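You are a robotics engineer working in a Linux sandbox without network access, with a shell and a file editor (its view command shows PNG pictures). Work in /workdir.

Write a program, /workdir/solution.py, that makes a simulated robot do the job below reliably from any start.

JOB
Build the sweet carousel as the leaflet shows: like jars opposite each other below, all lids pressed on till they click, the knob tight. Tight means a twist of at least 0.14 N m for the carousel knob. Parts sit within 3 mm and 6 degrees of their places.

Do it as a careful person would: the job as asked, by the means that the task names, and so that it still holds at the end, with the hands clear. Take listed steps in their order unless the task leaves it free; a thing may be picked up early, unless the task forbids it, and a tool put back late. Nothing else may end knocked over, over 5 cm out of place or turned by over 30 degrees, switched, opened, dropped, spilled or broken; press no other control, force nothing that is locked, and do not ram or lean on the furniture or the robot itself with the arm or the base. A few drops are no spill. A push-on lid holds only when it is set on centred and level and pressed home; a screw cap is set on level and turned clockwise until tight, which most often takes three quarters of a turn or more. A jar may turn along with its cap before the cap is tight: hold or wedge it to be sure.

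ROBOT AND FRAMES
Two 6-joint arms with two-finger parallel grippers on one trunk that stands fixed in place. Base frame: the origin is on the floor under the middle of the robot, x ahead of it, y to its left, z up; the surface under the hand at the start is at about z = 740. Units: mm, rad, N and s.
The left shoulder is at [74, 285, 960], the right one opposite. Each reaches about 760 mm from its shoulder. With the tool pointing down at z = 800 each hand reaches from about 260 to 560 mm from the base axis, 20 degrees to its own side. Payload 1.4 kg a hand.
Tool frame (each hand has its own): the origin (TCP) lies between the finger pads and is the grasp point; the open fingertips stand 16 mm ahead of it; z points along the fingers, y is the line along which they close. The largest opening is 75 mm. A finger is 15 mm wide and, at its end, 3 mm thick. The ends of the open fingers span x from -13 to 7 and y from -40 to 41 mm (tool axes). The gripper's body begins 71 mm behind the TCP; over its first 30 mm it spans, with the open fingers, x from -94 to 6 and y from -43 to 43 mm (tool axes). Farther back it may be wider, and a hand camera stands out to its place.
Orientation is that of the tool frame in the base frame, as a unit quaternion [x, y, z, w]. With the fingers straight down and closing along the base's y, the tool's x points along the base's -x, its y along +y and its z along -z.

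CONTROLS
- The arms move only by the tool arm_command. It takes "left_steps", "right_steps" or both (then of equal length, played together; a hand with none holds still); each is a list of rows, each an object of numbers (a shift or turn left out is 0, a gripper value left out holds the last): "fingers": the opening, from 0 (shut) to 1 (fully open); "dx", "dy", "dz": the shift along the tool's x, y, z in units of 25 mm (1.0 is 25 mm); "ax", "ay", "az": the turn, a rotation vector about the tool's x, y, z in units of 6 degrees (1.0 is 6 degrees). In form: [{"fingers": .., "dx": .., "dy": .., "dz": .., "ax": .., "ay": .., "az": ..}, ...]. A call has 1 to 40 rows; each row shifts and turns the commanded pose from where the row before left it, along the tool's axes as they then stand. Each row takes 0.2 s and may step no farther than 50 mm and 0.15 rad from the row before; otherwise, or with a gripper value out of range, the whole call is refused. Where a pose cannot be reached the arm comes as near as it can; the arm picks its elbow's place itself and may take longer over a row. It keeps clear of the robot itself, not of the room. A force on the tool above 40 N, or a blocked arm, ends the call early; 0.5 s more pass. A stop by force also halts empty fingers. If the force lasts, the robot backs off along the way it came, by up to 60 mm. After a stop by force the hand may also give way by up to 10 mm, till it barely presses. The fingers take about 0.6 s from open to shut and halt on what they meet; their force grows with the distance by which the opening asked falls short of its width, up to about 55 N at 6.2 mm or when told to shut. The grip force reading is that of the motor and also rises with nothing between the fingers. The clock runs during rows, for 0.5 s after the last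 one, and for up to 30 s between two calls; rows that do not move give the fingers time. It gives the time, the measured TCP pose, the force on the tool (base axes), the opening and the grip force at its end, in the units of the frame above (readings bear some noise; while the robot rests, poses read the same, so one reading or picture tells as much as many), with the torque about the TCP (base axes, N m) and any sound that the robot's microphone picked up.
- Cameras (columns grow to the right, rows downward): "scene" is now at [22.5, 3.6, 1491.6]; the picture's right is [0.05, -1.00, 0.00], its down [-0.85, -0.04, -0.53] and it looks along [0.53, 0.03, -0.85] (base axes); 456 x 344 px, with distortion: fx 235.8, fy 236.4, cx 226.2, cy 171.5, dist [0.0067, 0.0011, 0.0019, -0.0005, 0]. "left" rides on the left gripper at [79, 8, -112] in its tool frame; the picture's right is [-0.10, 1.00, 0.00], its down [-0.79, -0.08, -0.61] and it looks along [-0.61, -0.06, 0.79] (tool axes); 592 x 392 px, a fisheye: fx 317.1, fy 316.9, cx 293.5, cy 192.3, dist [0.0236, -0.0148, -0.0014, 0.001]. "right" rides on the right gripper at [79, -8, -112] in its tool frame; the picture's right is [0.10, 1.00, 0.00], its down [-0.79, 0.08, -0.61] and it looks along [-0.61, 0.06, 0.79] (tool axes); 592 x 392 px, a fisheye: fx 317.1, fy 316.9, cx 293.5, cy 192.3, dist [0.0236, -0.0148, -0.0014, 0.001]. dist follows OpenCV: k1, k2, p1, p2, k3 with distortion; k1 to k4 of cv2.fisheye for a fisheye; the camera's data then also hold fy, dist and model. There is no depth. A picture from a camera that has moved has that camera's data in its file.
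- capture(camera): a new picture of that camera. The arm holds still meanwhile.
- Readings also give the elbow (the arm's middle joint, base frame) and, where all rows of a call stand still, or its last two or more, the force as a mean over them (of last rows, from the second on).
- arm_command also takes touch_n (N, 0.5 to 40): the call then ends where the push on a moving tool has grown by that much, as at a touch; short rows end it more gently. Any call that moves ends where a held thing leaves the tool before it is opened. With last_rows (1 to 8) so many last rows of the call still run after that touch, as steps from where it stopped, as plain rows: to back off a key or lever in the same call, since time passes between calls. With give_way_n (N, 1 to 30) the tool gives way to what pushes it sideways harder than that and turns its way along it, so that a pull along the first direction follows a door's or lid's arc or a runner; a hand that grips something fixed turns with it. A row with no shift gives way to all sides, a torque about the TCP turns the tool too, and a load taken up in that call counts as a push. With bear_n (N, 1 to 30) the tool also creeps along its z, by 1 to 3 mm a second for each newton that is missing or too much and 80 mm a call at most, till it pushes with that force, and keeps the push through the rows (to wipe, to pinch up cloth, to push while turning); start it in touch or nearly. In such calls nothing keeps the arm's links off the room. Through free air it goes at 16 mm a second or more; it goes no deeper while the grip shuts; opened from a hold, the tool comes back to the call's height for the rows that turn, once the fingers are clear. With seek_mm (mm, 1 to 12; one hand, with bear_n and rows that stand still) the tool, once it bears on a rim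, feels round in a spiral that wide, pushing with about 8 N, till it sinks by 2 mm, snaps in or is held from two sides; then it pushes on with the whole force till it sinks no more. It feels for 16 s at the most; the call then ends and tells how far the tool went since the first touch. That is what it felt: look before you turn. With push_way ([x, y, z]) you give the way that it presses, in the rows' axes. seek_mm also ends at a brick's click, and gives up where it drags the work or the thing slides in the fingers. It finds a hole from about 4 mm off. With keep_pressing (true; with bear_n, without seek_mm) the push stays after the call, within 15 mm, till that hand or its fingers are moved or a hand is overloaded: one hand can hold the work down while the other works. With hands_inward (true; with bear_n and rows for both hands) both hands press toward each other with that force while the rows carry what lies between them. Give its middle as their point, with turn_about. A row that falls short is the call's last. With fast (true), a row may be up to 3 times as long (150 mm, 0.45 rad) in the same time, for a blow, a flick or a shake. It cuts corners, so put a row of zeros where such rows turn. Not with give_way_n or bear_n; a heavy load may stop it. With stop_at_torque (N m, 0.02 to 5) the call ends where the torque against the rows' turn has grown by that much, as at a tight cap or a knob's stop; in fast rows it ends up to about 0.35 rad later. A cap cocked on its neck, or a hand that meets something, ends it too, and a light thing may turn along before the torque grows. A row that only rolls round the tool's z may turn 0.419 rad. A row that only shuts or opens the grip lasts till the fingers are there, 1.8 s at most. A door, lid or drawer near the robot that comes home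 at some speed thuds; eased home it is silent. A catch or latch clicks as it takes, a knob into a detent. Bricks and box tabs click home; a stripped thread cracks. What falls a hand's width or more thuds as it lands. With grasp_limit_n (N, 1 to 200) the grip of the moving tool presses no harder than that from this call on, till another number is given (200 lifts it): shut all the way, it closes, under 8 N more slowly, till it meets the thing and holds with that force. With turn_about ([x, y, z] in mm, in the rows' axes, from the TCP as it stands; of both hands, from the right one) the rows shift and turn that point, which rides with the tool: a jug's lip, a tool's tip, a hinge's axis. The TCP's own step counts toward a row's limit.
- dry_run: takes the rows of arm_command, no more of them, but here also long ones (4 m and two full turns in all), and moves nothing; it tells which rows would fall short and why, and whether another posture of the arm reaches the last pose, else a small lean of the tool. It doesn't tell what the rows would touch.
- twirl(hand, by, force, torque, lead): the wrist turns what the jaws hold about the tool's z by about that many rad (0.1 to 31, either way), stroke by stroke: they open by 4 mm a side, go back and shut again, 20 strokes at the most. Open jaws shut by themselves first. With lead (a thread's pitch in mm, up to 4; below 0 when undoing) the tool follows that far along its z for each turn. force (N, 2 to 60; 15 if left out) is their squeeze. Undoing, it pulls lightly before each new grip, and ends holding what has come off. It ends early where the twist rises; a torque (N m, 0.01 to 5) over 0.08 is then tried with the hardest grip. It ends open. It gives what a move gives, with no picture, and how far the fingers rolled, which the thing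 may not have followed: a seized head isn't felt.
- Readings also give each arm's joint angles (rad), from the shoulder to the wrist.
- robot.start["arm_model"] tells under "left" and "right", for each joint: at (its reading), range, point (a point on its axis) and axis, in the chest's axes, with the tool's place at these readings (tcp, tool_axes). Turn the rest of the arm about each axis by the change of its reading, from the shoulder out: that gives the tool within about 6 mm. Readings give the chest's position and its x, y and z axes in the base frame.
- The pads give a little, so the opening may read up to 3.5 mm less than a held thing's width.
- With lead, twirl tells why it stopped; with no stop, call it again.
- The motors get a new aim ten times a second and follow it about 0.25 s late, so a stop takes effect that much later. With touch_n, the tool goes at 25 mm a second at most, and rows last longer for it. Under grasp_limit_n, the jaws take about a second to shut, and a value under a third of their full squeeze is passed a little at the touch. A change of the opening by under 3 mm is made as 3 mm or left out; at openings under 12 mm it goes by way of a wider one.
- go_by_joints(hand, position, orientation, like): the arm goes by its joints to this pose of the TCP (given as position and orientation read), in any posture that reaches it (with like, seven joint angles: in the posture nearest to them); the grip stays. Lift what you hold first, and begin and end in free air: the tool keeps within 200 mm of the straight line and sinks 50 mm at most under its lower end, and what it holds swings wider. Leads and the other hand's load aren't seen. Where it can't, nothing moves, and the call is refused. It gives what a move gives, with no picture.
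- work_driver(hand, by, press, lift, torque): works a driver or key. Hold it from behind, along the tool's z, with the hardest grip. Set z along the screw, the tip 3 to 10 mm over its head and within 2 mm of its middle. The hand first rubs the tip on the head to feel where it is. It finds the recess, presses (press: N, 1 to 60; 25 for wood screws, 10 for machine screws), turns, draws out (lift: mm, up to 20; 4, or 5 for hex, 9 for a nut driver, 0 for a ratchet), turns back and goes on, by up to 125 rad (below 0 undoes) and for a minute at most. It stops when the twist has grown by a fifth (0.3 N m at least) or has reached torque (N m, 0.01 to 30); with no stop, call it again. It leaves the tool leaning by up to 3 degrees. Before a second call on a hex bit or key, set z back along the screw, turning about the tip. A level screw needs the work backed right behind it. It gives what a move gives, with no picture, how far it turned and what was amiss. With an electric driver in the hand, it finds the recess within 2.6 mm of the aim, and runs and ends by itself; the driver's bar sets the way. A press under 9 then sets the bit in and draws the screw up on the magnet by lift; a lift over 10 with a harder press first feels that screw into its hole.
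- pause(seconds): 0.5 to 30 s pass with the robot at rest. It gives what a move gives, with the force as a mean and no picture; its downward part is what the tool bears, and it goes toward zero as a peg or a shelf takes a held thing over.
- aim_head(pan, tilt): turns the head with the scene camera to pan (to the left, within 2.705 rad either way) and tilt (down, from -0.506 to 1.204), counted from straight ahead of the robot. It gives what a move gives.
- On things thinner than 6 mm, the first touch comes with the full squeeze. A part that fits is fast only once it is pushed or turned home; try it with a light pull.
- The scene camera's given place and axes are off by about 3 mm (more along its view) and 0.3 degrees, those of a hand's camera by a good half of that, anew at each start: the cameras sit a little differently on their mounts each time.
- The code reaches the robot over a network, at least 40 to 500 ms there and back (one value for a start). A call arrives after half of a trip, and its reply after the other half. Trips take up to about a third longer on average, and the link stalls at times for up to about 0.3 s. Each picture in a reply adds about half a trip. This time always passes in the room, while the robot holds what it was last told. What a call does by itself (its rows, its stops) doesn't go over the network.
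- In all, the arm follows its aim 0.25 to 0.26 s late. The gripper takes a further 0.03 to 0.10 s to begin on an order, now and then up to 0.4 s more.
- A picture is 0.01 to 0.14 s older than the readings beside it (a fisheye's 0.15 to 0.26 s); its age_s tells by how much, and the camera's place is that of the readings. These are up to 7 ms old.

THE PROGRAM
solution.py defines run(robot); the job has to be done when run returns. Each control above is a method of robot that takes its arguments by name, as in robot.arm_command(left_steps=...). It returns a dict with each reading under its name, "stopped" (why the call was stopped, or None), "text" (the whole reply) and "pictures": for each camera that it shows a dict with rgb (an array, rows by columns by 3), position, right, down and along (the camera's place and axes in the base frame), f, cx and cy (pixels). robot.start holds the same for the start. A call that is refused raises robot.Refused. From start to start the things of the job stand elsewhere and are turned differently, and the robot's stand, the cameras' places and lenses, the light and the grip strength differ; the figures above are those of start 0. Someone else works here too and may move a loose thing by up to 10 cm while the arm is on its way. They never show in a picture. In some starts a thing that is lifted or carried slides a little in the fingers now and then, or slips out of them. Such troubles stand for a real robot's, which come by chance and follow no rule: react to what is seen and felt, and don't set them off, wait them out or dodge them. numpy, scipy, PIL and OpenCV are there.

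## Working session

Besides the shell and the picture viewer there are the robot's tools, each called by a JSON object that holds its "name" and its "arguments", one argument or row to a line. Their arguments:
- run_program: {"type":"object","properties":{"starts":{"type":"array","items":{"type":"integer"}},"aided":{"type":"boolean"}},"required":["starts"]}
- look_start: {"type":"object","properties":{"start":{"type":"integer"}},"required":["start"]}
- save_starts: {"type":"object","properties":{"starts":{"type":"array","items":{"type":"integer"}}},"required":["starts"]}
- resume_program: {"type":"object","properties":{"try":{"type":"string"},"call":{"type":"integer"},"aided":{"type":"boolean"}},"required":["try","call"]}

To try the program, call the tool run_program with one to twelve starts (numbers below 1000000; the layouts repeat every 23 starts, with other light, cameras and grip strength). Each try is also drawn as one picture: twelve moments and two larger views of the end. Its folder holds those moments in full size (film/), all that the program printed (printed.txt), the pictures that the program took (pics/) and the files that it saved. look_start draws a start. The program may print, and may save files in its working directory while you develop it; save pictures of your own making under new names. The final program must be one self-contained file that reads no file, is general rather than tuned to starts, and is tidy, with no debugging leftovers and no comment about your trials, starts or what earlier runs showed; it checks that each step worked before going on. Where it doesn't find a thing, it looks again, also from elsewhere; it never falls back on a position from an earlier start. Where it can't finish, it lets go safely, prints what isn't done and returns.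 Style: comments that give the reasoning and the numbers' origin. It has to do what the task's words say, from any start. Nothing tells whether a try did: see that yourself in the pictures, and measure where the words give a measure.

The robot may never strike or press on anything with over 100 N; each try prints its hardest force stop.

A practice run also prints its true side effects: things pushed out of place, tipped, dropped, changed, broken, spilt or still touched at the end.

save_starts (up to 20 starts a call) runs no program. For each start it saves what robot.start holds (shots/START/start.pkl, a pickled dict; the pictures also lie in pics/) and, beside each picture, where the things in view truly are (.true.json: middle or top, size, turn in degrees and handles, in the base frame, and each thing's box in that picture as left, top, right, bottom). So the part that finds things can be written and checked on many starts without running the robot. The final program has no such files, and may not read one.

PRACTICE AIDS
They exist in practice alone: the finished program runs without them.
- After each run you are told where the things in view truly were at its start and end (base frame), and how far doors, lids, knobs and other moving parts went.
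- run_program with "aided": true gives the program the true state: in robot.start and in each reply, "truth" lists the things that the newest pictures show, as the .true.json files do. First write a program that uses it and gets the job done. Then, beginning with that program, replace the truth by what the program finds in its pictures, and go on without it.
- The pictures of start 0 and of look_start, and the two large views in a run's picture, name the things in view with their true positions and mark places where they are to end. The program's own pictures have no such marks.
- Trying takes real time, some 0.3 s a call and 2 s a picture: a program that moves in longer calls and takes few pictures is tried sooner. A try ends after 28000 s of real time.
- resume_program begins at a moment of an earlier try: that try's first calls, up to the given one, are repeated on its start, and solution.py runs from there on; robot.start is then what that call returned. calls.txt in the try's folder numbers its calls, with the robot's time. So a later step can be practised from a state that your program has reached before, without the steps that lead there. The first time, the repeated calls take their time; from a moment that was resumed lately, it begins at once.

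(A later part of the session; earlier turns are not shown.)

```bash
cd /workdir && cat src/c_vision.py src/d_arm.py
```

```text
# ---------------------------------------------------------------- pictures

def camera_frame(picture):
    u, _, v = np.linalg.svd(np.array([picture["right"], picture["down"], picture["along"]], float).T)
    return frame(picture["position"], u @ v)


class Shot:
    """One picture with its lens. blocked marks the pixels that the camera's own gripper covers."""

    def __init__(self, picture, camera):
        self.camera = camera
        self.image = np.asarray(picture["rgb"], np.float32)
        self.focal = np.array([picture["f"], picture.get("fy", picture["f"])])
        self.centre = np.array([picture["cx"], picture["cy"]])
        self.lens = np.r_[picture.get("dist", ()), np.zeros(5)]
        self.fisheye = picture.get("model") == "fisheye"
        self.size = np.array(self.image.shape[1::-1])
        self.blocked = np.zeros(self.image.shape[:2], np.uint8)
        smooth = cv2.GaussianBlur(self.image, (0, 0), 1.3 if self.fisheye else .8)
        self.slopes = [cv2.Sobel(smooth, cv2.CV_32F, 1 - i, i) / 8 for i in (0, 1)]

    def pixels(self, X):
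        """Pixels of points given in the camera's frame (OpenCV's two lens models)."""
        k = self.lens
        if self.fisheye:
            r = np.hypot(X[..., 0], X[..., 1]) + 1e-9
            t = np.arctan2(r, X[..., 2])
            flat = X[..., :2] * (t * np.polyval([k[3], k[2], k[1], k[0], 1], t * t) / r)[..., None]
        else:
            x, y = (X[..., i] / np.maximum(X[..., 2], 1e-3) for i in (0, 1))
            r2 = x * x + y * y
            grow = np.polyval([k[4], k[1], k[0], 1], r2)
            flat = np.stack([x * grow + 2 * k[2] * x * y + k[3] * (r2 + 2 * x * x),
                             y * grow + 2 * k[3] * x * y + k[2] * (r2 + 2 * y * y)], -1)
        return flat * self.focal + self.centre

    def project(self, points):
        return self.pixels(apply(invert(self.camera.pose()), points))

    def shows(self, uv, fingers_too=True):
        inside = ((uv > 3) & (uv < self.size - 4)).all(-1)
        u, v = np.moveaxis(np.clip(uv, 0, self.size - 1).astype(int), -1, 0)
        return inside & (self.blocked[v, u] < (1 if fingers_too else 2))

    @staticmethod
    def sample(image, uv):
        flat = np.pad(uv.reshape(-1, 2), ((0, -(uv.size // 2) % 256), (0, 0))).astype(np.float32).reshape(-1, 256, 2)
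        values = cv2.remap(image, flat, None, cv2.INTER_CUBIC, borderMode=cv2.BORDER_REPLICATE)
        return values.reshape(-1, 3)[:uv.size // 2].reshape(*uv.shape[:-1], 3)

    def trace(self, T, line):
        """For an outline at pose T: its pixels, their outward normals, the length of edge (px) that each stands for,
        and how each pixel moves (2x6) with the part's six errors."""
        to_camera = invert(self.camera.pose()) @ T
        X = apply(to_camera, line.points)
        uv = self.pixels(X)
        rate = np.stack([self.pixels(X + .1 * axis) - uv for axis in to_camera[:3, :3].T], -1) / .1
        tangent, outward = (np.einsum("nij,nj->ni", rate, v) for v in (line.along, line.outward))
        normal = unit(tangent[:, ::-1] * [1, -1])
        normal *= np.sign((normal * outward).sum(1))[:, None]
        rate = np.concatenate([rate, np.cross(line.points[:, None], rate)], -1)
        return np.where(X[:, 2:] > 20, uv, -99), normal, np.linalg.norm(tangent, axis=1) * line.length, rate

    def edge_strength(self, uv, normal, mix):
        """From -1 to 1: how well the picture's slope at each pixel suits an edge with this normal."""
        across = -sum(self.sample(self.slopes[i], uv) * normal[..., i:i + 1] for i in (0, 1))
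        # Slopes of 10 grey levels a pixel are clear edges; an edge of unknown sign counts for less.
        return np.where(mix.any(-1), np.tanh((across * mix).sum(-1) / 10), np.tanh(abs(across).mean(-1) / 10) - .3)

    def edge_offsets(self, uv, normal, mix, reach):
        """How far along its normal each edge point truly lies (px, to a tenth or so), and the contrast there."""
        steps = np.arange(-reach - 1, reach + 1.01, .5)
        across = uv[:, None] + steps[:, None] * normal[:, None]
        profile = sum(self.sample(self.image, across + k * (normal[:, ::-1] * [1, -1])[:, None]) for k in (-1, 0, 1)) / 3
        fall = profile[:, :-4] + profile[:, 1:-3] - profile[:, 3:-1] - profile[:, 4:]
        fall = np.where(mix.any(1)[:, None], (fall * mix[:, None]).sum(2), abs(fall).mean(2))
        steps = steps[2:-2]
        peak = (fall[:, 1:-1] >= fall[:, :-2]) & (fall[:, 1:-1] > fall[:, 2:])
        i = 1 + np.argmax(np.where(peak, fall[:, 1:-1], -1) * np.exp(-(steps[1:-1] / reach) ** 2), 1)
        rows = np.arange(len(i))
        a, b, c = (fall[rows, i + k] for k in (-1, 0, 1))
        return steps[i] + np.clip(.25 * (a - c) / np.minimum(a - 2 * b + c, -1e-3), -.5, .5), b * peak[rows, i - 1]


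def hidden(eye, points, parts, balls):
    """Which points are hidden from the eye by the solids of these parts or by these balls (x, y, z, radius)."""
    distance = np.linalg.norm(points - eye, axis=1)[:, None]
    ways = (points - eye) / distance
    along = ways @ (balls[:, :3] - eye).T
    miss = ((balls[:, :3] - eye) ** 2).sum(1) - along ** 2
    covered = ((miss < balls[:, 3] ** 2) & (along > 0) & (along < distance)).any(1)
    for part, T, margin in parts:
        e, d = (eye - T[:3, 3]) @ T[:3, :3], ways @ T[:3, :3] + 1e-9
        radius, bottom, top = (np.array(part.kind.solids) + [margin, -margin, margin]).T
        a, b = (d[:, :2] ** 2).sum(1)[:, None], (d[:, :2] @ e[:2])[:, None]
        root = b * b - a * (e[:2] @ e[:2] - radius ** 2)
        half = np.sqrt(np.maximum(root, 0))
        caps = np.sort([(bottom - e[2]) / d[:, 2:], (top - e[2]) / d[:, 2:]], 0)
        enter, leave = np.maximum((-b - half) / a, caps[0]), np.minimum((half - b) / a, caps[1])
        covered |= ((root > 0) & (enter < leave) & (leave > 0) & (enter < distance - 3)).any(1)
    return covered


# step: the part's six errors; share: the part of the visible outline that was found; length: of that outline (px).
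Sighting = namedtuple("Sighting", "step information pull share length surprise")


def fit_outline(shot, T, line, cov, held=False):
    """Fits an outline, believed at pose T with covariance cov, to the picture. None if too little of it shows."""

    def solve(information, pull):
        return cov @ np.linalg.solve(np.eye(6) + information @ cov, pull)

    uv, normal, length, rate = shot.trace(T, line)
    shows = shot.shows(uv, not held)
    if shows.sum() < 10 or length[shows].sum() < 16:
        return None
    step = np.zeros(6)

    # First the whole outline is slid over the picture, as far as three standard deviations allow.
    slide = rate[shows].mean(0)
    doubt = slide @ cov @ slide.T + np.eye(2)
    reach = np.minimum(3 * np.sqrt(np.diag(doubt)), 60)
    if reach.max() > 4.5:
        stride = 2 if reach.prod() > 300 else 1
        shifts = np.stack(np.meshgrid(*(np.arange(-int(r), r, stride) for r in reach)), -1).reshape(-1, 2)
        odds = np.einsum("ni,ij,nj->n", shifts, np.linalg.inv(doubt), shifts)
        shifts, odds = shifts[odds < 12], odds[odds < 12]
        some = np.flatnonzero(shows)[::1 + shows.sum() // 70]
        tried = uv[some] + shifts[:, None]
        score = (shot.edge_strength(tried, normal[some], line.mix[some]) * shot.shows(tried, not held)).mean(1)
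        step = solve(slide.T @ slide, slide.T @ shifts[np.argmax(score - .012 * odds)])

    # Then each edge point looks for its edge, in ever narrower strips, and the pose follows by least squares.
    for reach in (6, 4, 3, 2, 2) if shot.fisheye else (3, 2, 2):
        uv, normal, length, rate = shot.trace(T @ nudge(step), line)
        shows = shot.shows(uv, not held)
        if shows.sum() < 10:
            return None
        offset, contrast = shot.edge_offsets(uv[shows], normal[shows], line.mix[shows], reach)
        rows = np.einsum("ni,nij->nj", normal[shows], rate[shows])
        signed = line.mix[shows].any(1)
        # Points scatter by about 0.4 px, and those nearer than 3 px to each other share their noise.
        weight = (np.clip(contrast / 30, 0, 1) ** 2 * np.minimum(length[shows] / 3, 1) * np.where(signed, 1, .4)
                  / (1 + (offset / (reach / 3)) ** 2) ** 2 / .4 ** 2)
        # Blur and sharpening make a whole outline look up to 0.2 px too wide or narrow; that is averaged out.
        weights = np.diag(weight) - np.outer(weight, weight) / (weight.sum() + 1 / .2 ** 2)
        information, pull = rows.T @ weights @ rows, rows.T @ weights @ (offset + rows @ step)
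        # No single picture is trusted beyond the accuracy of the part's model.
        damping = np.linalg.inv(np.eye(6) + information * play(.15, .15, .3, .2) ** 2)
        information, pull = damping @ information, damping @ pull
        step = solve(information, pull)
    counted = length[shows] * np.where(signed, 1, .3)
    found = (abs(offset) < 1) & (contrast > 10)
    surprise = step @ (pull - information @ step)
    return Sighting(step, information, pull, counted[found].sum() / counted.sum(), counted.sum(), surprise)


def best_spin(shot, T, name, visible):
    """The turn about its axis at which a tier's pockets suit the picture best, and by how much it beats the rest."""
    turns = np.arange(-np.pi, np.pi, 2 * DEG) / len(KINDS[name].pockets) * 1.0
    scores = []
    for angle in turns[::2]:
        pose = T @ frame(R=turn(2, angle))
        line = visible(pose)
        uv, normal, _, _ = shot.trace(pose, line)
        pockets = shot.shows(uv) & (line.edge > 2)
        scores.append(shot.edge_strength(uv[pockets], normal[pockets], line.mix[pockets]).sum() if pockets.any() else 0)
    return turns[::2][np.argmax(scores)], max(scores) - np.median(scores)


def tinted(colours, tint):
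    """Which of these colours (relative to the table top's) suit a kind's tint."""
    hue, saturation, value = cv2.cvtColor(np.float32(np.maximum(colours, 0))[None], cv2.COLOR_RGB2HSV)[0].T
    first, last, least, darkest, brightest = tint
    # Kinds without a colour of their own must be nearly grey.
    right = ((hue - first) % 360 <= last - first) & (saturation > least) if least else saturation < .33
    return right & (value > darkest) & (value < brightest)


def candidates(shot, name, places, table_colour):
    """Those of the places on the table at which the picture shows the colour and outline of this kind, best first."""
    kind, eye = KINDS[name], shot.camera.pose()[:3, 3]
    toward = ray(bearing(eye - places))
    uv = shot.project(places + kind.patch[0] * toward + kind.patch[1] * UP)
    places = places[shot.shows(uv) & tinted(shot.sample(shot.image, uv) / table_colour, kind.tint)]
    if not len(places):
        return []
    # The parts are round, so one outline, turned toward the camera, does for all places.
    line = outline(name, np.array([np.median(apart(places, eye)), 0, eye[2] - TABLE]))
    some = np.flatnonzero((line.edge < 3) & line.mix.any(1))
    some = some[::1 + len(some) // 40]
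    if len(some) < 6:
        return []
    turns = Rotation.from_rotvec(np.outer(bearing(eye - places), UP)).as_matrix()
    uv, ahead, outside = (shot.project(places[:, None] + np.einsum("gij,nj->gni", turns, (line.points + by)[some]))
                          for by in (0, .2 * line.along, .2 * line.outward))
    normal = unit((ahead - uv)[..., ::-1] * [1, -1])
    normal *= np.sign((normal * (outside - uv)).sum(-1))[..., None]
    score = (shot.edge_strength(uv, normal, line.mix[some]) * shot.shows(uv)).mean(1)
    best = []
    while len(best) < kind.count + 6 and score.max() > .2:
        best.append((score.max(), places[score.argmax()]))
        score[apart(places, best[-1][1]) < 1.5 * kind.solids[0][0] + 5] = 0
    return best


# ---------------------------------------------------------------- an arm

FULL_OPENING = 75.0
# The joints are springs (N m / rad) with dry friction, so each stops short of its command by a dead band (rad).
STIFFNESS = np.array([80, 80, 80, 8, 8, 8.0])
DEAD_BAND = np.array([3.5, 11, 10, 7, 4.5, 5]) / 1000
# Mean and spread of the error model: the stand's shift (mm) and tilt; each joint's zero; the links' bending per N m
# at joints 2 to 5; each joint's backlash; and a small rest in each joint that changes as the arm moves on.
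ARM_ERRORS = np.r_[np.zeros(12), .001, .002, .006, .004, np.full(6, -.001), np.zeros(6)]
ARM_SPREADS = np.r_[6, 4, 4, .012, .018, .005, np.full(6, .035), .003, .003, .006, .008, np.full(6, .0015), np.full(6, .0015)]


def blob(middle, radius=0.0, half_height=0.0, rounding=0.0):
    """Everything that can collide is an upright cylinder with a rounded skin; a ball is one of no size."""
    return [*middle, radius, half_height, rounding]


def gaps(a, b):
    """The distance between each of the blobs a and each of the blobs b; below zero where they overlap."""
    a, b = a[:, None], b[None]
    across = apart(a, b) - a[..., 3] - b[..., 3]
    up = abs(a[..., 2] - b[..., 2]) - a[..., 4] - b[..., 4]
    return (np.hypot(np.maximum(across, 0), np.maximum(up, 0)) + np.minimum(np.maximum(across, up), 0)
            - a[..., 5] - b[..., 5])


def finger_balls():
    """One finger, its inner face at y = 0: a wedge 15 mm wide and 3 thick at its end, 70 wide and 22 thick at its root."""
    balls = []
    for z in (14.5, 6, -3, -13, -25, -39, -54):
        r = np.interp(z, (-55, 14.5), (11, 1.5))
        near, far = 7 - r, np.interp(z, (-62, -43, -11, 15), (-66, -52, -31, -8.6)) + r
        balls += [(x, r, z, r) for x in np.linspace(near, far, 3 if z > -10 else 4)]
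    return np.array(balls)


FINGER = finger_balls()
# The gripper's body as the task gives it, and the motor behind it.
BODY = np.array([(x, y, -80, 15) for x in (-79, -56, -32, -9) for y in (-28, 0, 28)]
                + [(x, y, -67, 4) for x in (-90, -44, 2) for y in (-39, -13, 13, 39)]
                + [(-44, 0, -125, 40), (-44, 0, -168, 42)] + [(x, 0, -125, 9) for x in (10, 30, 50)], float)


class Arm:
    """Knows where its tool truly is, as far as the belief does, and moves it there."""

    def __init__(self, robot, belief, hand):
        self.robot, self.belief, self.hand = robot, belief, hand
        self.errors = ARM_ERRORS.copy()
        belief.add(self, ARM_SPREADS)
        self.held = None
        self.sense = np.zeros(6)            # which way each joint last moved, from -1 to 1
        self.dead_band, self.bias = DEAD_BAND.copy(), np.zeros(6)
        self.q = None
        self.read(robot.start)
        self.command, self.aim = self.q.copy(), self.read_pose
        self.mount = invert(self.read_pose) @ camera_frame(robot.start["pictures"][hand])
        self.camera = Node(belief, self, self.mount, play(1.6, 2, .2, .2))
        self.body = np.vstack([BODY, [*apply(self.mount, [0, 0, -6]), 20]])

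    def read(self, reply):
        self.read_pose = frame(reply[self.hand + "_position"],
                               Rotation.from_quat(reply[self.hand + "_orientation"]).as_matrix())
        self.opening = reply[self.hand + "_gripper_width"]
        self.force = np.array(reply[self.hand + "_force"])
        self.set_joints(inverse(self.hand, self.read_pose))

    def set_joints(self, q):
        if self.q is not None:
            # The model's small rest is forgotten over a third of a radian of joint travel.
            kept, rest = np.exp(-np.linalg.norm(q - self.q) / .35), slice(self.states.stop - 6, self.states.stop)
            self.errors[-6:] *= kept
            self.belief.replace(rest, kept * np.eye(len(self.belief.cov))[rest])
            self.belief.cov[rest, rest] += np.diag((1 - kept ** 2) * ARM_SPREADS[-6:] ** 2)
        self.q, self.known = q, None

    def correct(self, change):
        self.errors += change
        self.known = None

    def load(self, q, force=(0, 0, 0)):
        """Joint torques from the weight of what is held and from a further force on the tool."""
        T, points, axes = forward(self.hand, q)
        weight = self.held.kind.weight if self.held else 0
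        return joint_torques(points, axes, apply(T, [0, 0, 8]), force - weight * UP)

    def effects(self, q):
        """How the true joint angles depend on the errors that follow the stand's."""
        T, points, axes = forward(self.hand, q)
        torque = self.load(q)
        # Rough weights (N) of the upper arm, forearm, wrist and gripper, each borne by the joints before it.
        for joints, at, weight in ((2, points[1:3].mean(0), 15), (3, points[2:4].mean(0), 10),
                                   (4, points[4], 9), (5, points[5] + 80 * T[:3, 2], 7)):
            torque[:joints] += joint_torques(points, axes, at, -weight * UP)[:joints]
        return np.hstack([np.eye(6), np.diag(torque)[:, 1:5], np.diag(self.sense), np.eye(6)])

    def stand(self):
        return frame(shoulder(self.hand)) @ nudge(self.errors[:6]) @ frame(-shoulder(self.hand))

    def pose(self):
        if self.known is None:
            self.known = self.stand() @ forward(self.hand, self.q + self.effects(self.q) @ self.errors[6:])[0]
        return self.known

    def motion(self):
        effects = self.effects(self.q)
        _, points, axes = forward(self.hand, self.q + effects @ self.errors[6:])
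        J = np.zeros((6, len(self.belief.cov)))
        J[:, self.states] = np.hstack([adjoint(frame(shoulder(self.hand))),
                                       adjoint(self.stand()) @ np.vstack([np.cross(points, axes).T, axes.T]) @ effects])
        return J

    def joints_for(self, T):
        """The joint readings at which the tool truly stands at T."""
        q = inverse(self.hand, invert(self.stand()) @ T)
        return q - self.effects(q) @ self.errors[6:]

    def room_in_joints(self, T):
        """How far (rad) the joints stay from their stops at T. An elbow within 0.2 rad of straight counts as one."""
        q = inverse(self.hand, invert(self.stand()) @ T) - self.errors[6:12]
        return min((q - Q_LOW).min(), (Q_HIGH - q).min(), q[2] - .44)

    def balls(self, T, opening):
        """The fingers and the rest of the arm as balls (x, y, z, radius), with the tool at T."""
        fingers = np.vstack([(FINGER + [0, opening / 2, 0, 0]) * [1, side, 1, 1] for side in (1, -1)])
        _, points, _ = forward(self.hand, inverse(self.hand, T))
        links = [(*(points[i] + u * (points[i + 1] - points[i])), 48) for i in (1, 2) for u in (.25, .5, .75, 1)]
        fingers, body = (np.c_[apply(T, b[:, :3]), b[:, 3]] for b in (fingers, self.body))
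        return fingers, np.vstack([body, links])

    def send(self, commands, opening=None, **options):
        """Plays these joint commands, one a row, as steps of the commanded pose."""
        for first in range(0, len(commands), 40):
            rows = []
            for self.command in commands[first:first + 40]:
                goal = forward(self.hand, self.command)[0]
                step = invert(self.aim) @ goal
                # A row may hold 50 mm and 0.15 rad.
                n = int(max(np.linalg.norm(step[:3, 3]) / 49, np.linalg.norm(rotvec(step[:3, :3])) / .147)) + 1
                piece = rotvec(step[:3, :3]) / n
                for i in range(n):
                    shift = step[:3, 3] @ nudge(np.r_[0, 0, 0, i * piece])[:3, :3] / n
                    rows.append(dict(zip(("dx", "dy", "dz", "ax", "ay", "az"), np.r_[shift / 25, piece / (6 * DEG)].tolist())))
                self.aim = goal
            if opening is not None:
                rows[0]["fingers"] = float(np.clip(opening / FULL_OPENING, 0, 1))
            for start in range(0, len(rows), 40):
                reply = self.robot.arm_command(**{self.hand + "_steps": rows[start:start + 40]}, **options)
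                self.read(reply)
                if reply["stopped"]:
                    self.command, self.aim = self.q.copy(), self.read_pose
                    self.sense[:] = 0
                    raise Trouble(f"the {self.hand} arm was stopped: {reply['stopped']}")
        return reply

    def follow(self, poses, opening=None, free=True, rest=1, **options):
        """Moves through these true tool poses, commanding each joint ahead by its dead band and by its give under
        the load. What is still missing after a move in free air improves those allowances."""
        commands, before = [], self.q
        for T in poses:
            q = self.joints_for(T)
            self.sense = np.clip(self.sense + (q - before) / .003, -1, 1)
            commands.append(q + self.bias + self.dead_band * self.sense - self.load(q) / STIFFNESS)
            before = q
        reply = self.send(commands + commands[-1:] * rest, opening, **options)
        if free:
            missing = before - self.q
            self.bias += np.where(abs(missing) > .02, .8, .3) * missing
            self.dead_band = np.clip(self.dead_band + .12 * np.clip(missing, -.01, .01) * self.sense, 0, 2 * DEAD_BAND)
        return reply

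    def move(self, T, step=12, **options):
        """A straight move that starts and ends gently, with rows of this many mm at the most."""
        start = self.pose()
        return self.follow(eased(lambda u: between(start, T, u), start, T, step), **options)

    def grip(self, opening, **options):
        return self.send([self.command] * 2, opening, **options)


def between(A, B, u):
    return frame(A[:3, 3] + u * (B[:3, 3] - A[:3, 3]), A[:3, :3] @ nudge(np.r_[0, 0, 0, u * rotvec(A[:3, :3].T @ B[:3, :3])])[:3, :3])


def eased(path, A, B, step):
    """Poses along path(0..1) from A to B on a cosine's pace; a radian of turning counts as 300 mm."""
    length = max(np.linalg.norm(B[:3, 3] - A[:3, 3]), 300 * np.linalg.norm(rotvec(A[:3, :3].T @ B[:3, :3])))
    n = max(3, int(np.ceil(1.57 * length / step)))
    return [path(u) for u in (1 - np.cos(np.pi * np.arange(1, n + 1) / n)) / 2]


def swung(hand, A, B, u):
    """The pose at the share u of a swing about the shoulder from A to B; it stays in reach where both ends are."""
    hub = frame(shoulder(hand))
    a, b = (bearing(T[:3, 3] - hub[:3, 3]) for T in (A, B))
    flat_a, flat_b = (frame(R=turn(2, -angle)) @ invert(hub) @ T for angle, T in ((a, A), (b, B)))
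    return hub @ frame(R=turn(2, a + u * (b - a))) @ between(flat_a, flat_b, u)
```

```bash
cd /workdir && cat src/e_world.py src/f_plan.py
```

```text
# ---------------------------------------------------------------- the table, its parts and the cameras

ON_TABLE = np.diag([1, 1, 0, 0, 0, 1.0])     # the errors that a part standing on the table can have
# Parts that can't be mistaken come first, so that they rule out look-alikes: a lid for a washer, a label for the knob.
SEARCH_ORDER = ("large tier", "small tier", "foot", "blue lid", "white lid", "grape jar", "lemon jar", "mint jar",
                "washer", "knob", "sleeve")


class World:
    def __init__(self, robot):
        self.robot, self.belief = robot, Belief()
        self.arms = {hand: Arm(robot, self.belief, hand) for hand in SIDE}
        self.head = Node(self.belief, None, camera_frame(robot.start["pictures"]["scene"]), np.zeros(6))
        self.scene = Node(self.belief, self.head, np.eye(4), play(3, 5, .3, .3))
        self.parts = []
        self.backdrop = np.zeros((0, 6))    # blobs for what stands on the table behind the parts
        eye = self.head.pose()
        # The head starts out turned to the work.
        self.middle = eye[:3, 3] + eye[:3, 2] * (TABLE - eye[2, 3]) / eye[2, 2]

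    def named(self, name):
        return [part for part in self.parts if part.name == name]

    def add(self, name):
        self.parts.append(Part(self.belief, name, np.eye(4), np.zeros(6)))
        return self.parts[-1]

    def shoot(self, camera):
        picture = self.robot.capture(camera=camera)["pictures"][camera]
        if camera == "scene":
            self.head.local = camera_frame(picture)
            return Shot(picture, self.scene)
        arm = self.arms[camera]
        # The picture's data give the arm's pose to more digits than the readings do.
        arm.set_joints(inverse(camera, camera_frame(picture) @ invert(arm.mount)))
        shot = Shot(picture, arm.camera)
        finger = np.array([(7, 0, 16), (7, 3, 16), (-9, 0, 16), (7, 23, -55), (7, 23, -70), (7, 0, -70), (-68, 0, -62)])
        shapes = [(1, (finger + [0, arm.opening / 2, 0]) * [1, side, 1]) for side in (1, -1)]
        shapes += [(2, [(7, y, z) for y in (-55, 0, 55) for z in (-60, -130)] + [(-68, y, -60) for y in (-40, 40)])]
        for mark, corners in shapes:
            hull = cv2.convexHull(shot.pixels(apply(invert(arm.camera.local), corners)).astype(np.int32))
            cv2.fillConvexPoly(shot.blocked, hull, mark)
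        shot.blocked = cv2.dilate(shot.blocked, np.ones((11, 11), np.uint8))
        return shot

    def visible(self, shot):
        """A function that gives the unhidden outline of a part at a pose."""
        eye = shot.camera.pose()[:3, 3]
        solids = [(part, part.pose()) for part in self.parts if not part.lost]
        balls = np.vstack([np.vstack(arm.balls(arm.pose(), arm.opening)) + [0, 0, 0, 4]
                           for arm in self.arms.values() if arm.camera is not shot.camera])

        def unhidden(name, T, part=None):
            line = outline(name, apply(invert(T), eye))
            # Others are grown by a millimetre, as an edge right beside theirs is spoilt; the part itself is shrunk.
            near = [(other, T if other is part else pose, -1.5 if other is part else 1) for other, pose in solids
                    if np.linalg.norm(np.cross(pose[:3, 3] - eye, unit(T[:3, 3] - eye))) < 330]
            clear = ~hidden(eye, apply(T, line.points), near, balls)
            return Outline(*(column[clear] for column in line))
        return unhidden

    def look(self, camera):
        """Takes a picture and lets every part that shows in it correct the belief."""
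        shot = self.shoot(camera)
        unhidden = self.visible(shot)
        lines = {}
        for part in self.parts:
            part.sighting = None
            if not part.lost and apply(invert(shot.camera.pose()), part.place())[2] > -60:
                lines[part] = unhidden(part.name, part.pose(), part)

        def clearness(part):
            uv, _, length, _ = shot.trace(part.pose(), lines[part])
            return (length * shot.shows(uv) * lines[part].mix.any(1)).sum() / (1 + len(part.kind.pockets))

        # The clearest go first: each match narrows the search for the next.
        for part in sorted((part for part in lines if len(lines[part].points) >= 10), key=clearness, reverse=True):
            self.match(shot, part, lines[part], unhidden)
        self.search(shot)
        return shot

    def match(self, shot, part, line, unhidden):
        held = part.parent is shot.camera.parent
        for extra in (0, 7) if part.loose() else (0,):
            mapping = part.motion_against(shot.camera)
            cov = mapping @ self.belief.cov @ mapping.T + np.diag(play(extra) ** 2)
            spin_known = not part.kind.pockets or cov[5, 5] < (4 * DEG) ** 2
            tried = line if spin_known else Outline(*(column[line.edge < 3] for column in line))
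            part.sighting = seen = fit_outline(shot, part.pose(), tried, cov, held)
            if seen is None:
                return
            # A loose part that has been nudged must match better to be believed.
            if seen.share > (.65 if extra else .45) and seen.surprise < 25:
                self.belief.loosen(part, play(extra))
                self.belief.learn(mapping, seen.information, seen.pull)
                if not spin_known:
                    angle, lead = best_spin(shot, part.pose(), part.name, lambda T: unhidden(part.name, T, part))
                    if lead > 8:
                        part.hang(part.parent, part.pose() @ frame(R=turn(2, angle)), self.turned(angle), play(0, spun=3))
                        self.match(shot, part, unhidden(part.name, part.pose(), part), unhidden)
                return
        part.sighting = seen._replace(share=0)

    @staticmethod
    def turned(angle):
        """What remains of a part's errors when it is turned about its axis by an angle that is known afresh."""
        return np.diag([1, 1, 1, 1, 1, 0]) @ adjoint(frame(R=turn(2, -angle)))

    def seen(self, part):
        return part.sighting is not None and part.sighting.share > 0

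    def table_colour(self, shot, middle):
        """The median colour of the table top around a place; the parts cover too little of it to matter."""
        uv = shot.project(grid(middle, 180, 12))
        uv = uv[shot.shows(uv)]
        return np.median(shot.sample(shot.image, uv), 0) if len(uv) > 30 else None

    def search(self, shot):
        """Looks in this picture for parts that were never found, or that are not where they were."""
        for name in SEARCH_ORDER:
            strays = [part for part in self.named(name)
                      if part.loose() and (part.lost or part.sighting is not None and not self.seen(part))]
            unknown = KINDS[name].count - len(self.named(name))
            if not strays and not unknown:
                continue
            # Someone else moves a thing by 100 mm at the most; a lost one may be anywhere in the arms' reach.
            anywhere = unknown or any(part.lost for part in strays)
            middle = self.middle if anywhere else np.r_[np.mean([part.place()[:2] for part in strays], 0), TABLE]
            places = grid(middle, 750 if anywhere else 125 + max(apart(part.place(), middle) for part in strays), 3)
            reach = np.min([apart(places, shoulder(hand)) for hand in SIDE], 0)
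            colour = self.table_colour(shot, middle)
            if colour is None:
                continue
            for place in self.discover(shot, name, places[(reach < 720) & (reach > 120)], colour, strays):
                nearest = min(strays, key=lambda part: apart(part.place(), place), default=None)
                if nearest and (apart(nearest.place(), place) < 125 or not unknown and nearest.lost):
                    strays.remove(nearest)
                elif unknown:
                    nearest, unknown = self.add(name), unknown - 1
                else:
                    continue
                nearest.reset(None, frame(place), play(6, spun=40 * bool(KINDS[name].pockets)))
                nearest.lost = False
                unhidden = self.visible(shot)
                self.match(shot, nearest, unhidden(name, nearest.pose(), nearest), unhidden)

    def discover(self, shot, name, places, colour, strays):
        """Places at which the picture shows a part of this kind that no known part accounts for, best first."""
        kind, eye = KINDS[name], shot.camera.pose()[:3, 3]
        known = [(part, part.pose(), 1) for part in self.parts if not part.lost and part not in strays]
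        found = []
        for score, place in candidates(shot, name, places, colour):
            patch = place + kind.patch[0] * ray(bearing(eye - place)) + kind.patch[1] * UP
            if hidden(eye, eye + 2 * (patch - eye)[None], known, np.zeros((0, 4)))[0] or any(
                    T[2, 3] < TABLE + 20 and apart(T[:3, 3], place) < part.kind.solids[0][0] + kind.solids[0][0] - 6
                    for part, T, _ in known):
                continue
            # A thing that stands on the table has table around it, unlike a drawing on the leaflet.
            uv = shot.project(place + (kind.solids[0][0] + 16) * ray(np.arange(24) * 15 * DEG))
            around = tinted(shot.sample(shot.image, uv) / colour, (0, 360, 0, .5, 1.6)).mean()
            line = outline(name, eye - place)
            line = Outline(*(column[line.edge < 3] for column in line))
            clear = ~hidden(eye, line.points + place, known, np.zeros((0, 4)))
            seen = fit_outline(shot, frame(place), Outline(*(column[clear] for column in line)), np.diag(play(3, .5) ** 2))
            if seen and seen.share > .6 and around > .4 and score > .3:
                found.append((score + seen.share + around / 2, place + seen.step[:3] * [1, 1, 0]))
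        return [place for _, place in sorted(found, key=lambda entry: -entry[0])]


def grid(middle, radius, step):
    """Places on the table within a circle."""
    steps = np.arange(-radius, radius, step)
    places = np.stack(np.meshgrid(steps + middle[0], steps + middle[1], [TABLE]), -1).reshape(-1, 3)
    return places[apart(places, middle) < radius]


# ---------------------------------------------------------------- planning

CLUTTER_TOP = TABLE + 75        # the tallest loose part, the sleeve
TABLE_BLOB = blob((0, 0, 0), 1e4, TABLE)
# The plate that carries the arms ends at x = 150 and z = 893; the head's mast stands behind its middle.
ROBOT_BLOBS = [blob((150 - 1e4, 0, 0), 1e4, 893), blob((-20, 0, 1200), 50, 400)]


def part_blobs(part, T):
    return [blob(apply(T, [0, 0, (bottom + top) / 2]), radius, (top - bottom) / 2 + radius * np.sin(tilt(T)))
            for radius, bottom, top in part.kind.solids]


def as_blobs(balls):
    return np.c_[balls[:, :3], np.zeros((len(balls), 2)), balls[:, 3]]


def grasp_pose(place, kind, heading, lean):
    """The tool pose that holds a part standing at this place."""
    R = attitude(heading, lean)
    # The fingertips' lowest corner goes to the kind's grip height. The pad above that corner lies ahead of it by
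    # half a fingertip when the tool points down, and evenly about it at 45 degrees.
    corner = place + kind.grip[1] * UP - 7.5 * (1 - lean / (45 * DEG)) * ray(heading)
    return frame(corner - R @ [6.5, 0, 16], R)


class Planner:
    """Answers where an arm has room, for the things as they are believed to stand when it is made."""

    def __init__(self, world, arm):
        self.arm = arm
        other = next(a for a in world.arms.values() if a is not arm)
        entries = [(part, b) for part in world.parts if not part.lost and part.parent is not arm
                   for b in part_blobs(part, part.pose())]
        entries += [("table", TABLE_BLOB)] + [(None, b) for b in (*ROBOT_BLOBS, *world.backdrop)]
        self.owners, self.blobs = [owner for owner, _ in entries], np.array([b for _, b in entries])
        self.other_arm = as_blobs(np.vstack(other.balls(other.pose(), other.opening)))[::2]

    def but(self, spared):
        return self.blobs[[not any(owner is s for s in spared) for owner in self.owners]]

    def room(self, T, opening, gone=(), touched=(), cargo=None):
        """The least gap of the arm with its tool at T. Parts that are gone do not count; those that are touched
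        count for the arm but not for its fingers. cargo is a held part with its pose in the tool."""
        fingers, rest = map(as_blobs, self.arm.balls(T, opening))
        # The upper arm starts on the robot's own plate, so only the hand and forearm are tried.
        least = min(gaps(fingers, self.but((*gone, *touched))).min(), gaps(np.delete(rest, np.s_[-8:-5], 0), self.but(gone)).min())
        if cargo:
            least = min(least, gaps(np.array(part_blobs(cargo[0], T @ cargo[1])), self.but(gone)).min())
        return least

    def strain(self, poses, opening, **spared):
        """A cost for standing at all of these poses: it grows as gaps and joint ranges run out; inf if they do."""
        joints = min(self.arm.room_in_joints(T) for T in poses)
        if joints < .05:
            return np.inf
        room = min(self.room(T, opening, **spared) for T in poses)
        return np.inf if room < 2 else .05 / joints + (8 / min(room, 25)) ** 2

    def best_heading(self, place, poses_at, opening, **spared):
        """The least strain and its heading; the arm likes to work in its own plane."""
        own = bearing(place - shoulder(self.arm.hand))
        best = np.inf, own
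        for off in sorted(np.arange(-100, 101, 12.5) * DEG, key=abs):
            if .6 * off ** 2 < best[0]:
                best = min(best, (.6 * off ** 2 + self.strain(poses_at(own + off), opening, **spared), own + off))
        return best

    def route(self, goal, opening):
        """Tool poses that lead to the goal with the most room, up to 30 mm, by the shortest of a few detours."""
        arm, start = self.arm, self.arm.pose()
        cargo = arm.held and (arm.held, arm.held.local)
        hub = shoulder(arm.hand)

        def room(T):
            if arm.room_in_joints(T) < 0:
                return -99
            others = gaps(as_blobs(np.vstack(arm.balls(T, opening)))[::3], self.other_arm).min() - 20
            return min(self.room(T, opening, cargo=cargo), others)

        def via(T, radius, height):
            out = min(radius, apart(T[:3, 3], hub)) * ray(bearing(T[:3, 3] - hub))
            return frame([*(hub + out)[:2], max(height, T[2, 3])], T[:3, :3])

        def length(stops):
            return sum(np.linalg.norm(a[:3, 3] - b[:3, 3]) for a, b in zip(stops, stops[1:]))

        ways = [[start, goal]]
        for radius, height in itertools.product((900, 420, 340, 270), (0, 900, 960, 1010, 1060)):
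            a, b = via(start, radius, height), via(goal, radius, height)
            ways += [[start, a, goal], [start, b, goal], [start, a, b, goal]]
        # Near either end the path need only be as free as that end is, and gain room as it leaves it.
        ends = [(T[:3, 3], room(T)) for T in (start, goal)]
        best = -np.inf, None
        for stops in sorted(ways, key=length):
            legs = [(a, b) for a, b in zip(stops, stops[1:]) if not np.allclose(a, b)] or [(start, goal)]
            poses = [T for a, b in legs for T in eased(lambda u: swung(arm.hand, a, b, u), a, b, 32)]
            spare = np.inf
            for T in poses[::-1]:
                wanted = min(30, *(gap - 2 + .15 * np.linalg.norm(T[:3, 3] - end) for end, gap in ends))
                spare = min(spare, room(T) - wanted)
                if spare <= best[0]:
                    break
            else:
                best = spare, poses
                if spare >= 0:
                    break
        if best[0] < -22:
            raise Trouble(f"the {arm.hand} arm has no free way")
        return best[1]
```

```bash
cd /workdir && cat src/g_hands.py dev/tap.py dev/xp.py build.sh; cat dev/t2.py
```

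```text
# ---------------------------------------------------------------- moving about, taking and letting go

class Hands:
    """The basic skills. One arm works at a time while the other waits at its own side."""

    def __init__(self, robot):
        self.robot, self.world = robot, World(robot)
        self.arms = list(self.world.arms.values())

    def planner(self, arm):
        return Planner(self.world, arm)

    def rest_pose(self, arm):
        """Folded and swung outward, where the arm hides nothing from the head."""
        side, ahead = -SIDE[arm.hand], bearing(self.world.middle)
        angle = side * (1.15 + max(side * ahead, 0))
        return frame(shoulder(arm.hand) + 240 * ray(angle) + 45 * UP, attitude(angle, 0))

    def park(self, arm):
        if np.linalg.norm(arm.pose()[:3, 3] - self.rest_pose(arm)[:3, 3]) > 40:
            arm.follow(self.planner(arm).route(self.rest_pose(arm), arm.opening))

    def travel(self, arm, goal, opening=None):
        for other in self.arms:
            if other is not arm:
                self.park(other)
        arm.follow(self.planner(arm).route(goal, max(arm.opening, opening or 0)), opening)

    def unfold(self):
        """Before anything is known, each hand draws back above the spindle's height, and only then swings aside."""
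        for arm in self.arms:
            start, rest = arm.pose(), self.rest_pose(arm)
            angle = bearing(start[:3, 3] - shoulder(arm.hand))
            back = frame(shoulder(arm.hand) + 240 * ray(angle) + 45 * UP, start[:3, :3])
            arm.follow([T for a, b in ((start, back), (back, rest))
                        for T in eased(lambda u: swung(arm.hand, a, b, u), a, b, 35)])

    def peek(self, arm, place, distance=300, slope=45 * DEG, aside=0.0):
        """Looks at a place with a hand's camera, from about this far and this steeply; False if the arm can't."""
        planner, own = self.planner(arm), bearing(place - shoulder(arm.hand))
        options = []
        for off, more, further in itertools.product(np.arange(-60, 61, 20) * DEG, np.array([0, -12, 12, -24]) * DEG, (0, 50, 100)):
            # The middle of the free view lies 22 degrees ahead of the tool's z.
            R = attitude(own + aside + off, max(68 * DEG - slope - more, 0))
            eye = place - (distance + further) * (np.cos(slope + more) * ray(own + aside + off) - np.sin(slope + more) * UP)
            options.append((abs(off) + 2 * abs(more) + further / 150, frame(eye - R @ arm.mount[:3, 3], R)))
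        for _, T in sorted(options, key=lambda option: option[0]):
            if T[2, 3] > CLUTTER_TOP + 40 and arm.room_in_joints(T) > .1 and planner.room(T, arm.opening) > 35:
                self.travel(arm, T)
                self.world.look(arm.hand)
                return True
        return False

    # -- taking

    @staticmethod
    def open_width(kind):
        return min(FULL_OPENING, 2 * kind.grip[0] + 22)

    @staticmethod
    def hover_height(kind):
        """How far above its hold the hand waits: fingertips over the part's top, and far enough for an even descent."""
        return max(25, kind.solids[-1][2] - kind.grip[1] + 8)

    def grasp_choice(self, planner, part, place, lean):
        """The least strain of taking a part at a place with this lean, and the heading for it."""
        def poses(heading):
            T = grasp_pose(place, part.kind, heading, lean)
            return [T, shifted(T, self.hover_height(part.kind) * UP)]
        there = apart(place, part.place()) < 1
        return planner.best_heading(place, poses, self.open_width(part.kind), touched=(part, "table"),
                                    gone=() if there else (part,))

    def take(self, arm, part, lean):
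        """Picks a part up from the table. False if it turns out to stand elsewhere, so that a new plan is needed."""
        kind, planner, planned = part.kind, self.planner(arm), part.place()
        strain, heading = self.grasp_choice(planner, part, planned, lean)
        if strain == np.inf:
            return False

        def above(height):
            return shifted(grasp_pose(part.place(), kind, heading, lean), height * UP)

        # The first look is from above all the clutter, since things may have been moved meanwhile.
        rise = max(CLUTTER_TOP + 15 - TABLE - kind.grip[1], self.hover_height(kind) + 20)
        views = [shifted(above(rise), -back * ray(heading)) for back in np.array([1, .6, .3, 0]) * (15 + rise * np.tan(lean))]
        view = next((T for T in views if arm.room_in_joints(T) > .05 and planner.room(T, self.open_width(kind)) > 15), None)
        for T in ([] if view is None else [view]) + [None]:
            self.travel(arm, above(self.hover_height(kind)) if T is None else T, self.open_width(kind))
            self.world.look(arm.hand)
            if apart(part.place(), planned) > 12 or self.planner(arm).room(
                    above(0), self.open_width(kind), touched=(part, "table")) < 1:
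                return False
            if not self.world.seen(part) and (T is None or part.sighting is not None):
                part.lost = True
                return False
        arm.move(above(0))
        self.close_on(arm, part)
        arm.move(shifted(arm.pose(), 45 * UP), step=15)
        return True

    def close_on(self, arm, part):
        arm.grip(0, grasp_limit_n=200 if part.kind.pockets else 35)
        # The pads give by up to 3.5 mm.
        if not -5 < arm.opening - 2 * part.kind.grip[0] < 2.5:
            felt = arm.opening
            arm.grip(self.open_width(part.kind))
            arm.move(shifted(arm.pose(), (self.hover_height(part.kind) + 20) * UP))
            self.world.belief.loosen(part, play(8))
            raise Trouble(f"the fingers closed to {felt:.0f} mm on the {part.name}")
        # The fingers bring the part to their middle and square it to their faces.
        T, tool = part.pose(), arm.pose()
        across = tool[:3, 1] @ T[:3, :3]
        skew = np.cross(across, UP)
        held = T @ nudge(np.r_[0, 0, 0, skew * across[2]])
        held[:3, 3] -= tool[:3, 1] * (tool[:3, 1] @ (apply(held, [0, 0, part.kind.grip[1] + 4]) - tool[:3, 3]))
        kept = np.eye(6)
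        kept[:3, :3] -= np.outer(across, across)
        kept[3:, 3:] -= np.outer(skew, skew)
        part.hang(arm, held, kept, play(.3, .3, .5))
        arm.held, arm.free_bias = part, arm.bias.copy()

    def may_have_slid(self, arm):
        """A held part can shift and swivel between the pads, but only within their plane."""
        part = arm.held
        modes = adjoint(invert(part.local) @ frame([0, 0, 8]))[:, [0, 2, 4]] * [2.5, 2.5, 4 * DEG]
        self.world.belief.cov[part.states, part.states] += modes @ modes.T

    def tool_for(self, arm, place, heading, local=None):
        """The tool pose, at this heading, that stands the held part upright at a place."""
        local = arm.held.local if local is None else local
        R = level(frame(R=attitude(heading, 0)) @ local)[:3, :3] @ local[:3, :3].T
        R = turn(2, heading + np.pi / 2 - bearing(R[:, 1])) @ R
        return frame(place - R @ local[:3, 3], R)

    def let_go(self, arm, host, spread, spare=7):
        """Opens the fingers by spare mm a side; the part then hangs on the host where it was."""
        part = arm.held
        part.hang(host, part.pose(), np.eye(6), spread)
        arm.held, arm.bias = None, arm.free_bias
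        arm.grip(2 * part.kind.grip[0] + 2 * spare)


# ======== development harness
import pickle, io, os, time, traceback, sys
np.set_printoptions(suppress=True,precision=1,linewidth=220)
NAME={'carousel foot':'foot','nylon washer':'washer','large carousel tier':'large tier','small carousel tier':'small tier','lemon drop jar':'lemon jar','grape drop jar':'grape jar','mint drop jar':'mint jar','spindle sleeve':'sleeve','large jar lid':'white lid'}
class Tap:
    def __init__(s,r): s.r=r; s.start=r.start; s.Refused=r.Refused; s.LOG=[('start',None,r.start)]; s.n=0; s.truth=r.start.get('truth'); s.t=0; s.f=open('trace.txt','w')
    def say(s,*a): print(f'[{s.n} {s.t:.0f}s]',*a,file=s.f,flush=True)
    def __getattr__(s,name):
        def f(**k):
            r=getattr(s.r,name)(**k); s.n+=1; s.LOG.append((name,k,r)); s.t=r.get('time',s.t)
            if r.get('truth'): s.truth=r['truth']
            for l in r['text'].split('\n'):
                if name!='capture' and l and not l.startswith(('left','right','chest','head','time','stops so far')): s.say('  TEXT',l[:400])
            return r
        return f
class Pk(pickle.Pickler):
    def persistent_id(s,o):
        if isinstance(o,Tap): return 'tap'
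        if isinstance(o,type) and globals().get(o.__name__) is o and o.__module__==Tap.__module__: return o.__name__
        if isinstance(o,Kind): return 'kind:'+[n for n in KINDS if KINDS[n] is o][0]
class Upk(pickle.Unpickler):
    def persistent_load(s,i): return TAP if i=='tap' else KINDS[i[5:]] if i.startswith('kind:') else globals()[i]
def checkpoint(b,tag):
    with open(f'ck_{tag}.pkl','wb') as f: Pk(f).dump((TAP.n,b))
    TAP.say('CHECKPOINT',tag)
def restore(path):
    n,b=Upk(open(path,'rb')).load(); TAP.n=n; return b
_look=World.look
def look(s,camera):
    before={p:p.place() for p in s.parts}
    shot=_look(s,camera); im=cv2.resize(shot.image[...,::-1].astype(np.uint8),None,fx=1.5,fy=1.5,interpolation=cv2.INTER_CUBIC); un=s.visible(shot)
    for p in s.parts:
        if p.sighting is None: continue
        uv=shot.trace(p.pose(),un(p.name,p.pose(),p))[0]
        for u in uv[shot.shows(uv,p.parent is not shot.camera.parent)]: cv2.circle(im,tuple(np.round(((u+.5)*1.5-.5)*16).astype(int).tolist()),10,(255,255,0) if p.sighting.share else (0,0,255),-1,cv2.LINE_AA,4)
    cv2.imwrite(f'o{TAP.n:03d}.jpg',im if camera=='scene' else im[::-1,::-1])
    TAP.say('look',camera,' '.join('%s:%.1f/%d'%(p.name[0]+p.name.split()[-1][0],p.sighting.share,p.sighting.surprise)+('*' if p not in before or np.linalg.norm(p.place()-before[p])>5 else '') for p in s.parts if p.sighting and (p.sighting.share<.7 or p.sighting.surprise>6 or not p.loose() or p not in before or np.linalg.norm(p.place()-before[p])>5)),'n',sum(s.seen(p) for p in s.parts))
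    return shot
World.look=look
def true(name,near=None):
    c=[t for t in TAP.truth or [] if NAME.get(t['name'],t['name'])==name]
    if near is not None and c: c=[min(c,key=lambda t:np.linalg.norm(np.array(t['centre'])-near))]
    return [(t['centre'],t['foot_top_z'],t['tilt'],t['yaw']) for t in c]
def run(robot):
    global TAP
    TAP=Tap(robot)
    try: main(TAP)
    except Exception: traceback.print_exc(file=sys.stdout); traceback.print_exc(file=TAP.f)
    finally: pickle.dump(TAP.LOG,open('log.pkl','wb')); TAP.f.close()
def rep(arm,tag,target=None):
    p=arm.held
    TAP.say(tag,arm.hand,'part',(p.place()-(0 if target is None else target)) if p else arm.pose()[:3,3],'tilt %.1f'%(tilt(p.pose())/DEG if p else 0),'F',arm.force,'e',(arm.command-arm.q-arm.dead_band*arm.sense)*1e3,'bias',arm.bias*1e3,'w',arm.opening)
def sd(p,host):
    M=p.motion_against(host); return np.sqrt(np.diag(M@p.belief.cov@M.T))*[1,1,1,57,57,57]
def grab(H,arm,part,lean):
    for i in range(4):
        if H.take(arm,part,lean): break
        TAP.say('again',part.place(),part.lost)
    rep(arm,'taken')
def hover(H,arm,part,lean,host,off,depths,touched=(),scene=False,h=8):
    w=H.world; tg=lambda: apply(host.pose(),off)
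    pl=H.planner(arm); c,hd=pl.best_heading(tg(),lambda a:[grasp_pose(tg()+d*UP,part.kind,a,lean) for d in depths],2*part.kind.grip[0]+14,touched=touched)
    TAP.say('place cost',c,(hd-bearing(tg()-shoulder(arm.hand)))/DEG)
    H.travel(arm,H.tool_for(arm,tg()+(h+27)*UP,hd)); rep(arm,'above',tg())
    H.may_have_slid(arm); w.look(arm.hand); rep(arm,'looked',tg())
    arm.move(H.tool_for(arm,tg()+h*UP,hd)); w.look(arm.hand)
    if scene: w.look('scene')
    rep(arm,'hover',tg()); TAP.say('sd',sd(part,host),true(part.name,part.place()),part.place(),host.place())
    return tg,hd
def thread(H,arm,part,lean,seat,deep):
    w=H.world; foot=w.named('foot')[0]
    grab(H,arm,part,lean)
    tg,hd=hover(H,arm,part,lean,foot,[0,0,221],(35,-30),scene=True)
    arm.move(H.tool_for(arm,tg()+25*UP,hd)); arm.move(H.tool_for(arm,tg()-7*UP,hd),free=False); rep(arm,'in7',tg()); w.look(arm.hand); rep(arm,'in7',tg())
    arm.move(H.tool_for(arm,tg()-20*UP,hd),free=False); rep(arm,'in20',tg())
    arm.move(H.tool_for(arm,tg()-40*UP,hd),free=False); rep(arm,'in40',tg())
    arm.move(H.tool_for(arm,tg()-deep*UP,hd),free=False); rep(arm,'deep',tg()); w.look(arm.hand); TAP.say(true(part.name),true('foot'))
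    w.belief.loosen(foot,play(2)); spin=bearing((invert(foot.pose())@part.pose())[:3,0])
    H.let_go(arm,foot,play(1)); part.reset(foot,frame([0,0,seat],turn(2,spin)),play(.3,3,1,20*bool(part.kind.pockets))); part.fitted=True
    rep(arm,'released'); T=arm.pose(); arm.move(shifted(T,-70*ray(hd)+25*UP),step=25)
    H.peek(arm,foot.place()+seat*UP,230,35*DEG); TAP.say('seat',part.local[:3,3],sd(part,foot),true(part.name),true('foot'))
#!/bin/bash
# build.sh [tail]: joins the modules; with a tail, the development harness is added
cd /workdir; cat src/*.py > solution.py
if [ -n "$1" ]; then cat dev/tap.py dev/xp.py dev/$1.py >> solution.py; fi
python -m py_compile solution.py && wc -l solution.py
def main(robot):
    H=restore('/workdir/runs/009_start0/ck_survey.pkl'); w=H.world; L,R=H.arms
    thread(H,L,w.named('washer')[0],45*DEG,30,90); checkpoint(H,'washer')
    thread(H,L,w.named('large tier')[0],45*DEG,38,115); checkpoint(H,'tier')
```

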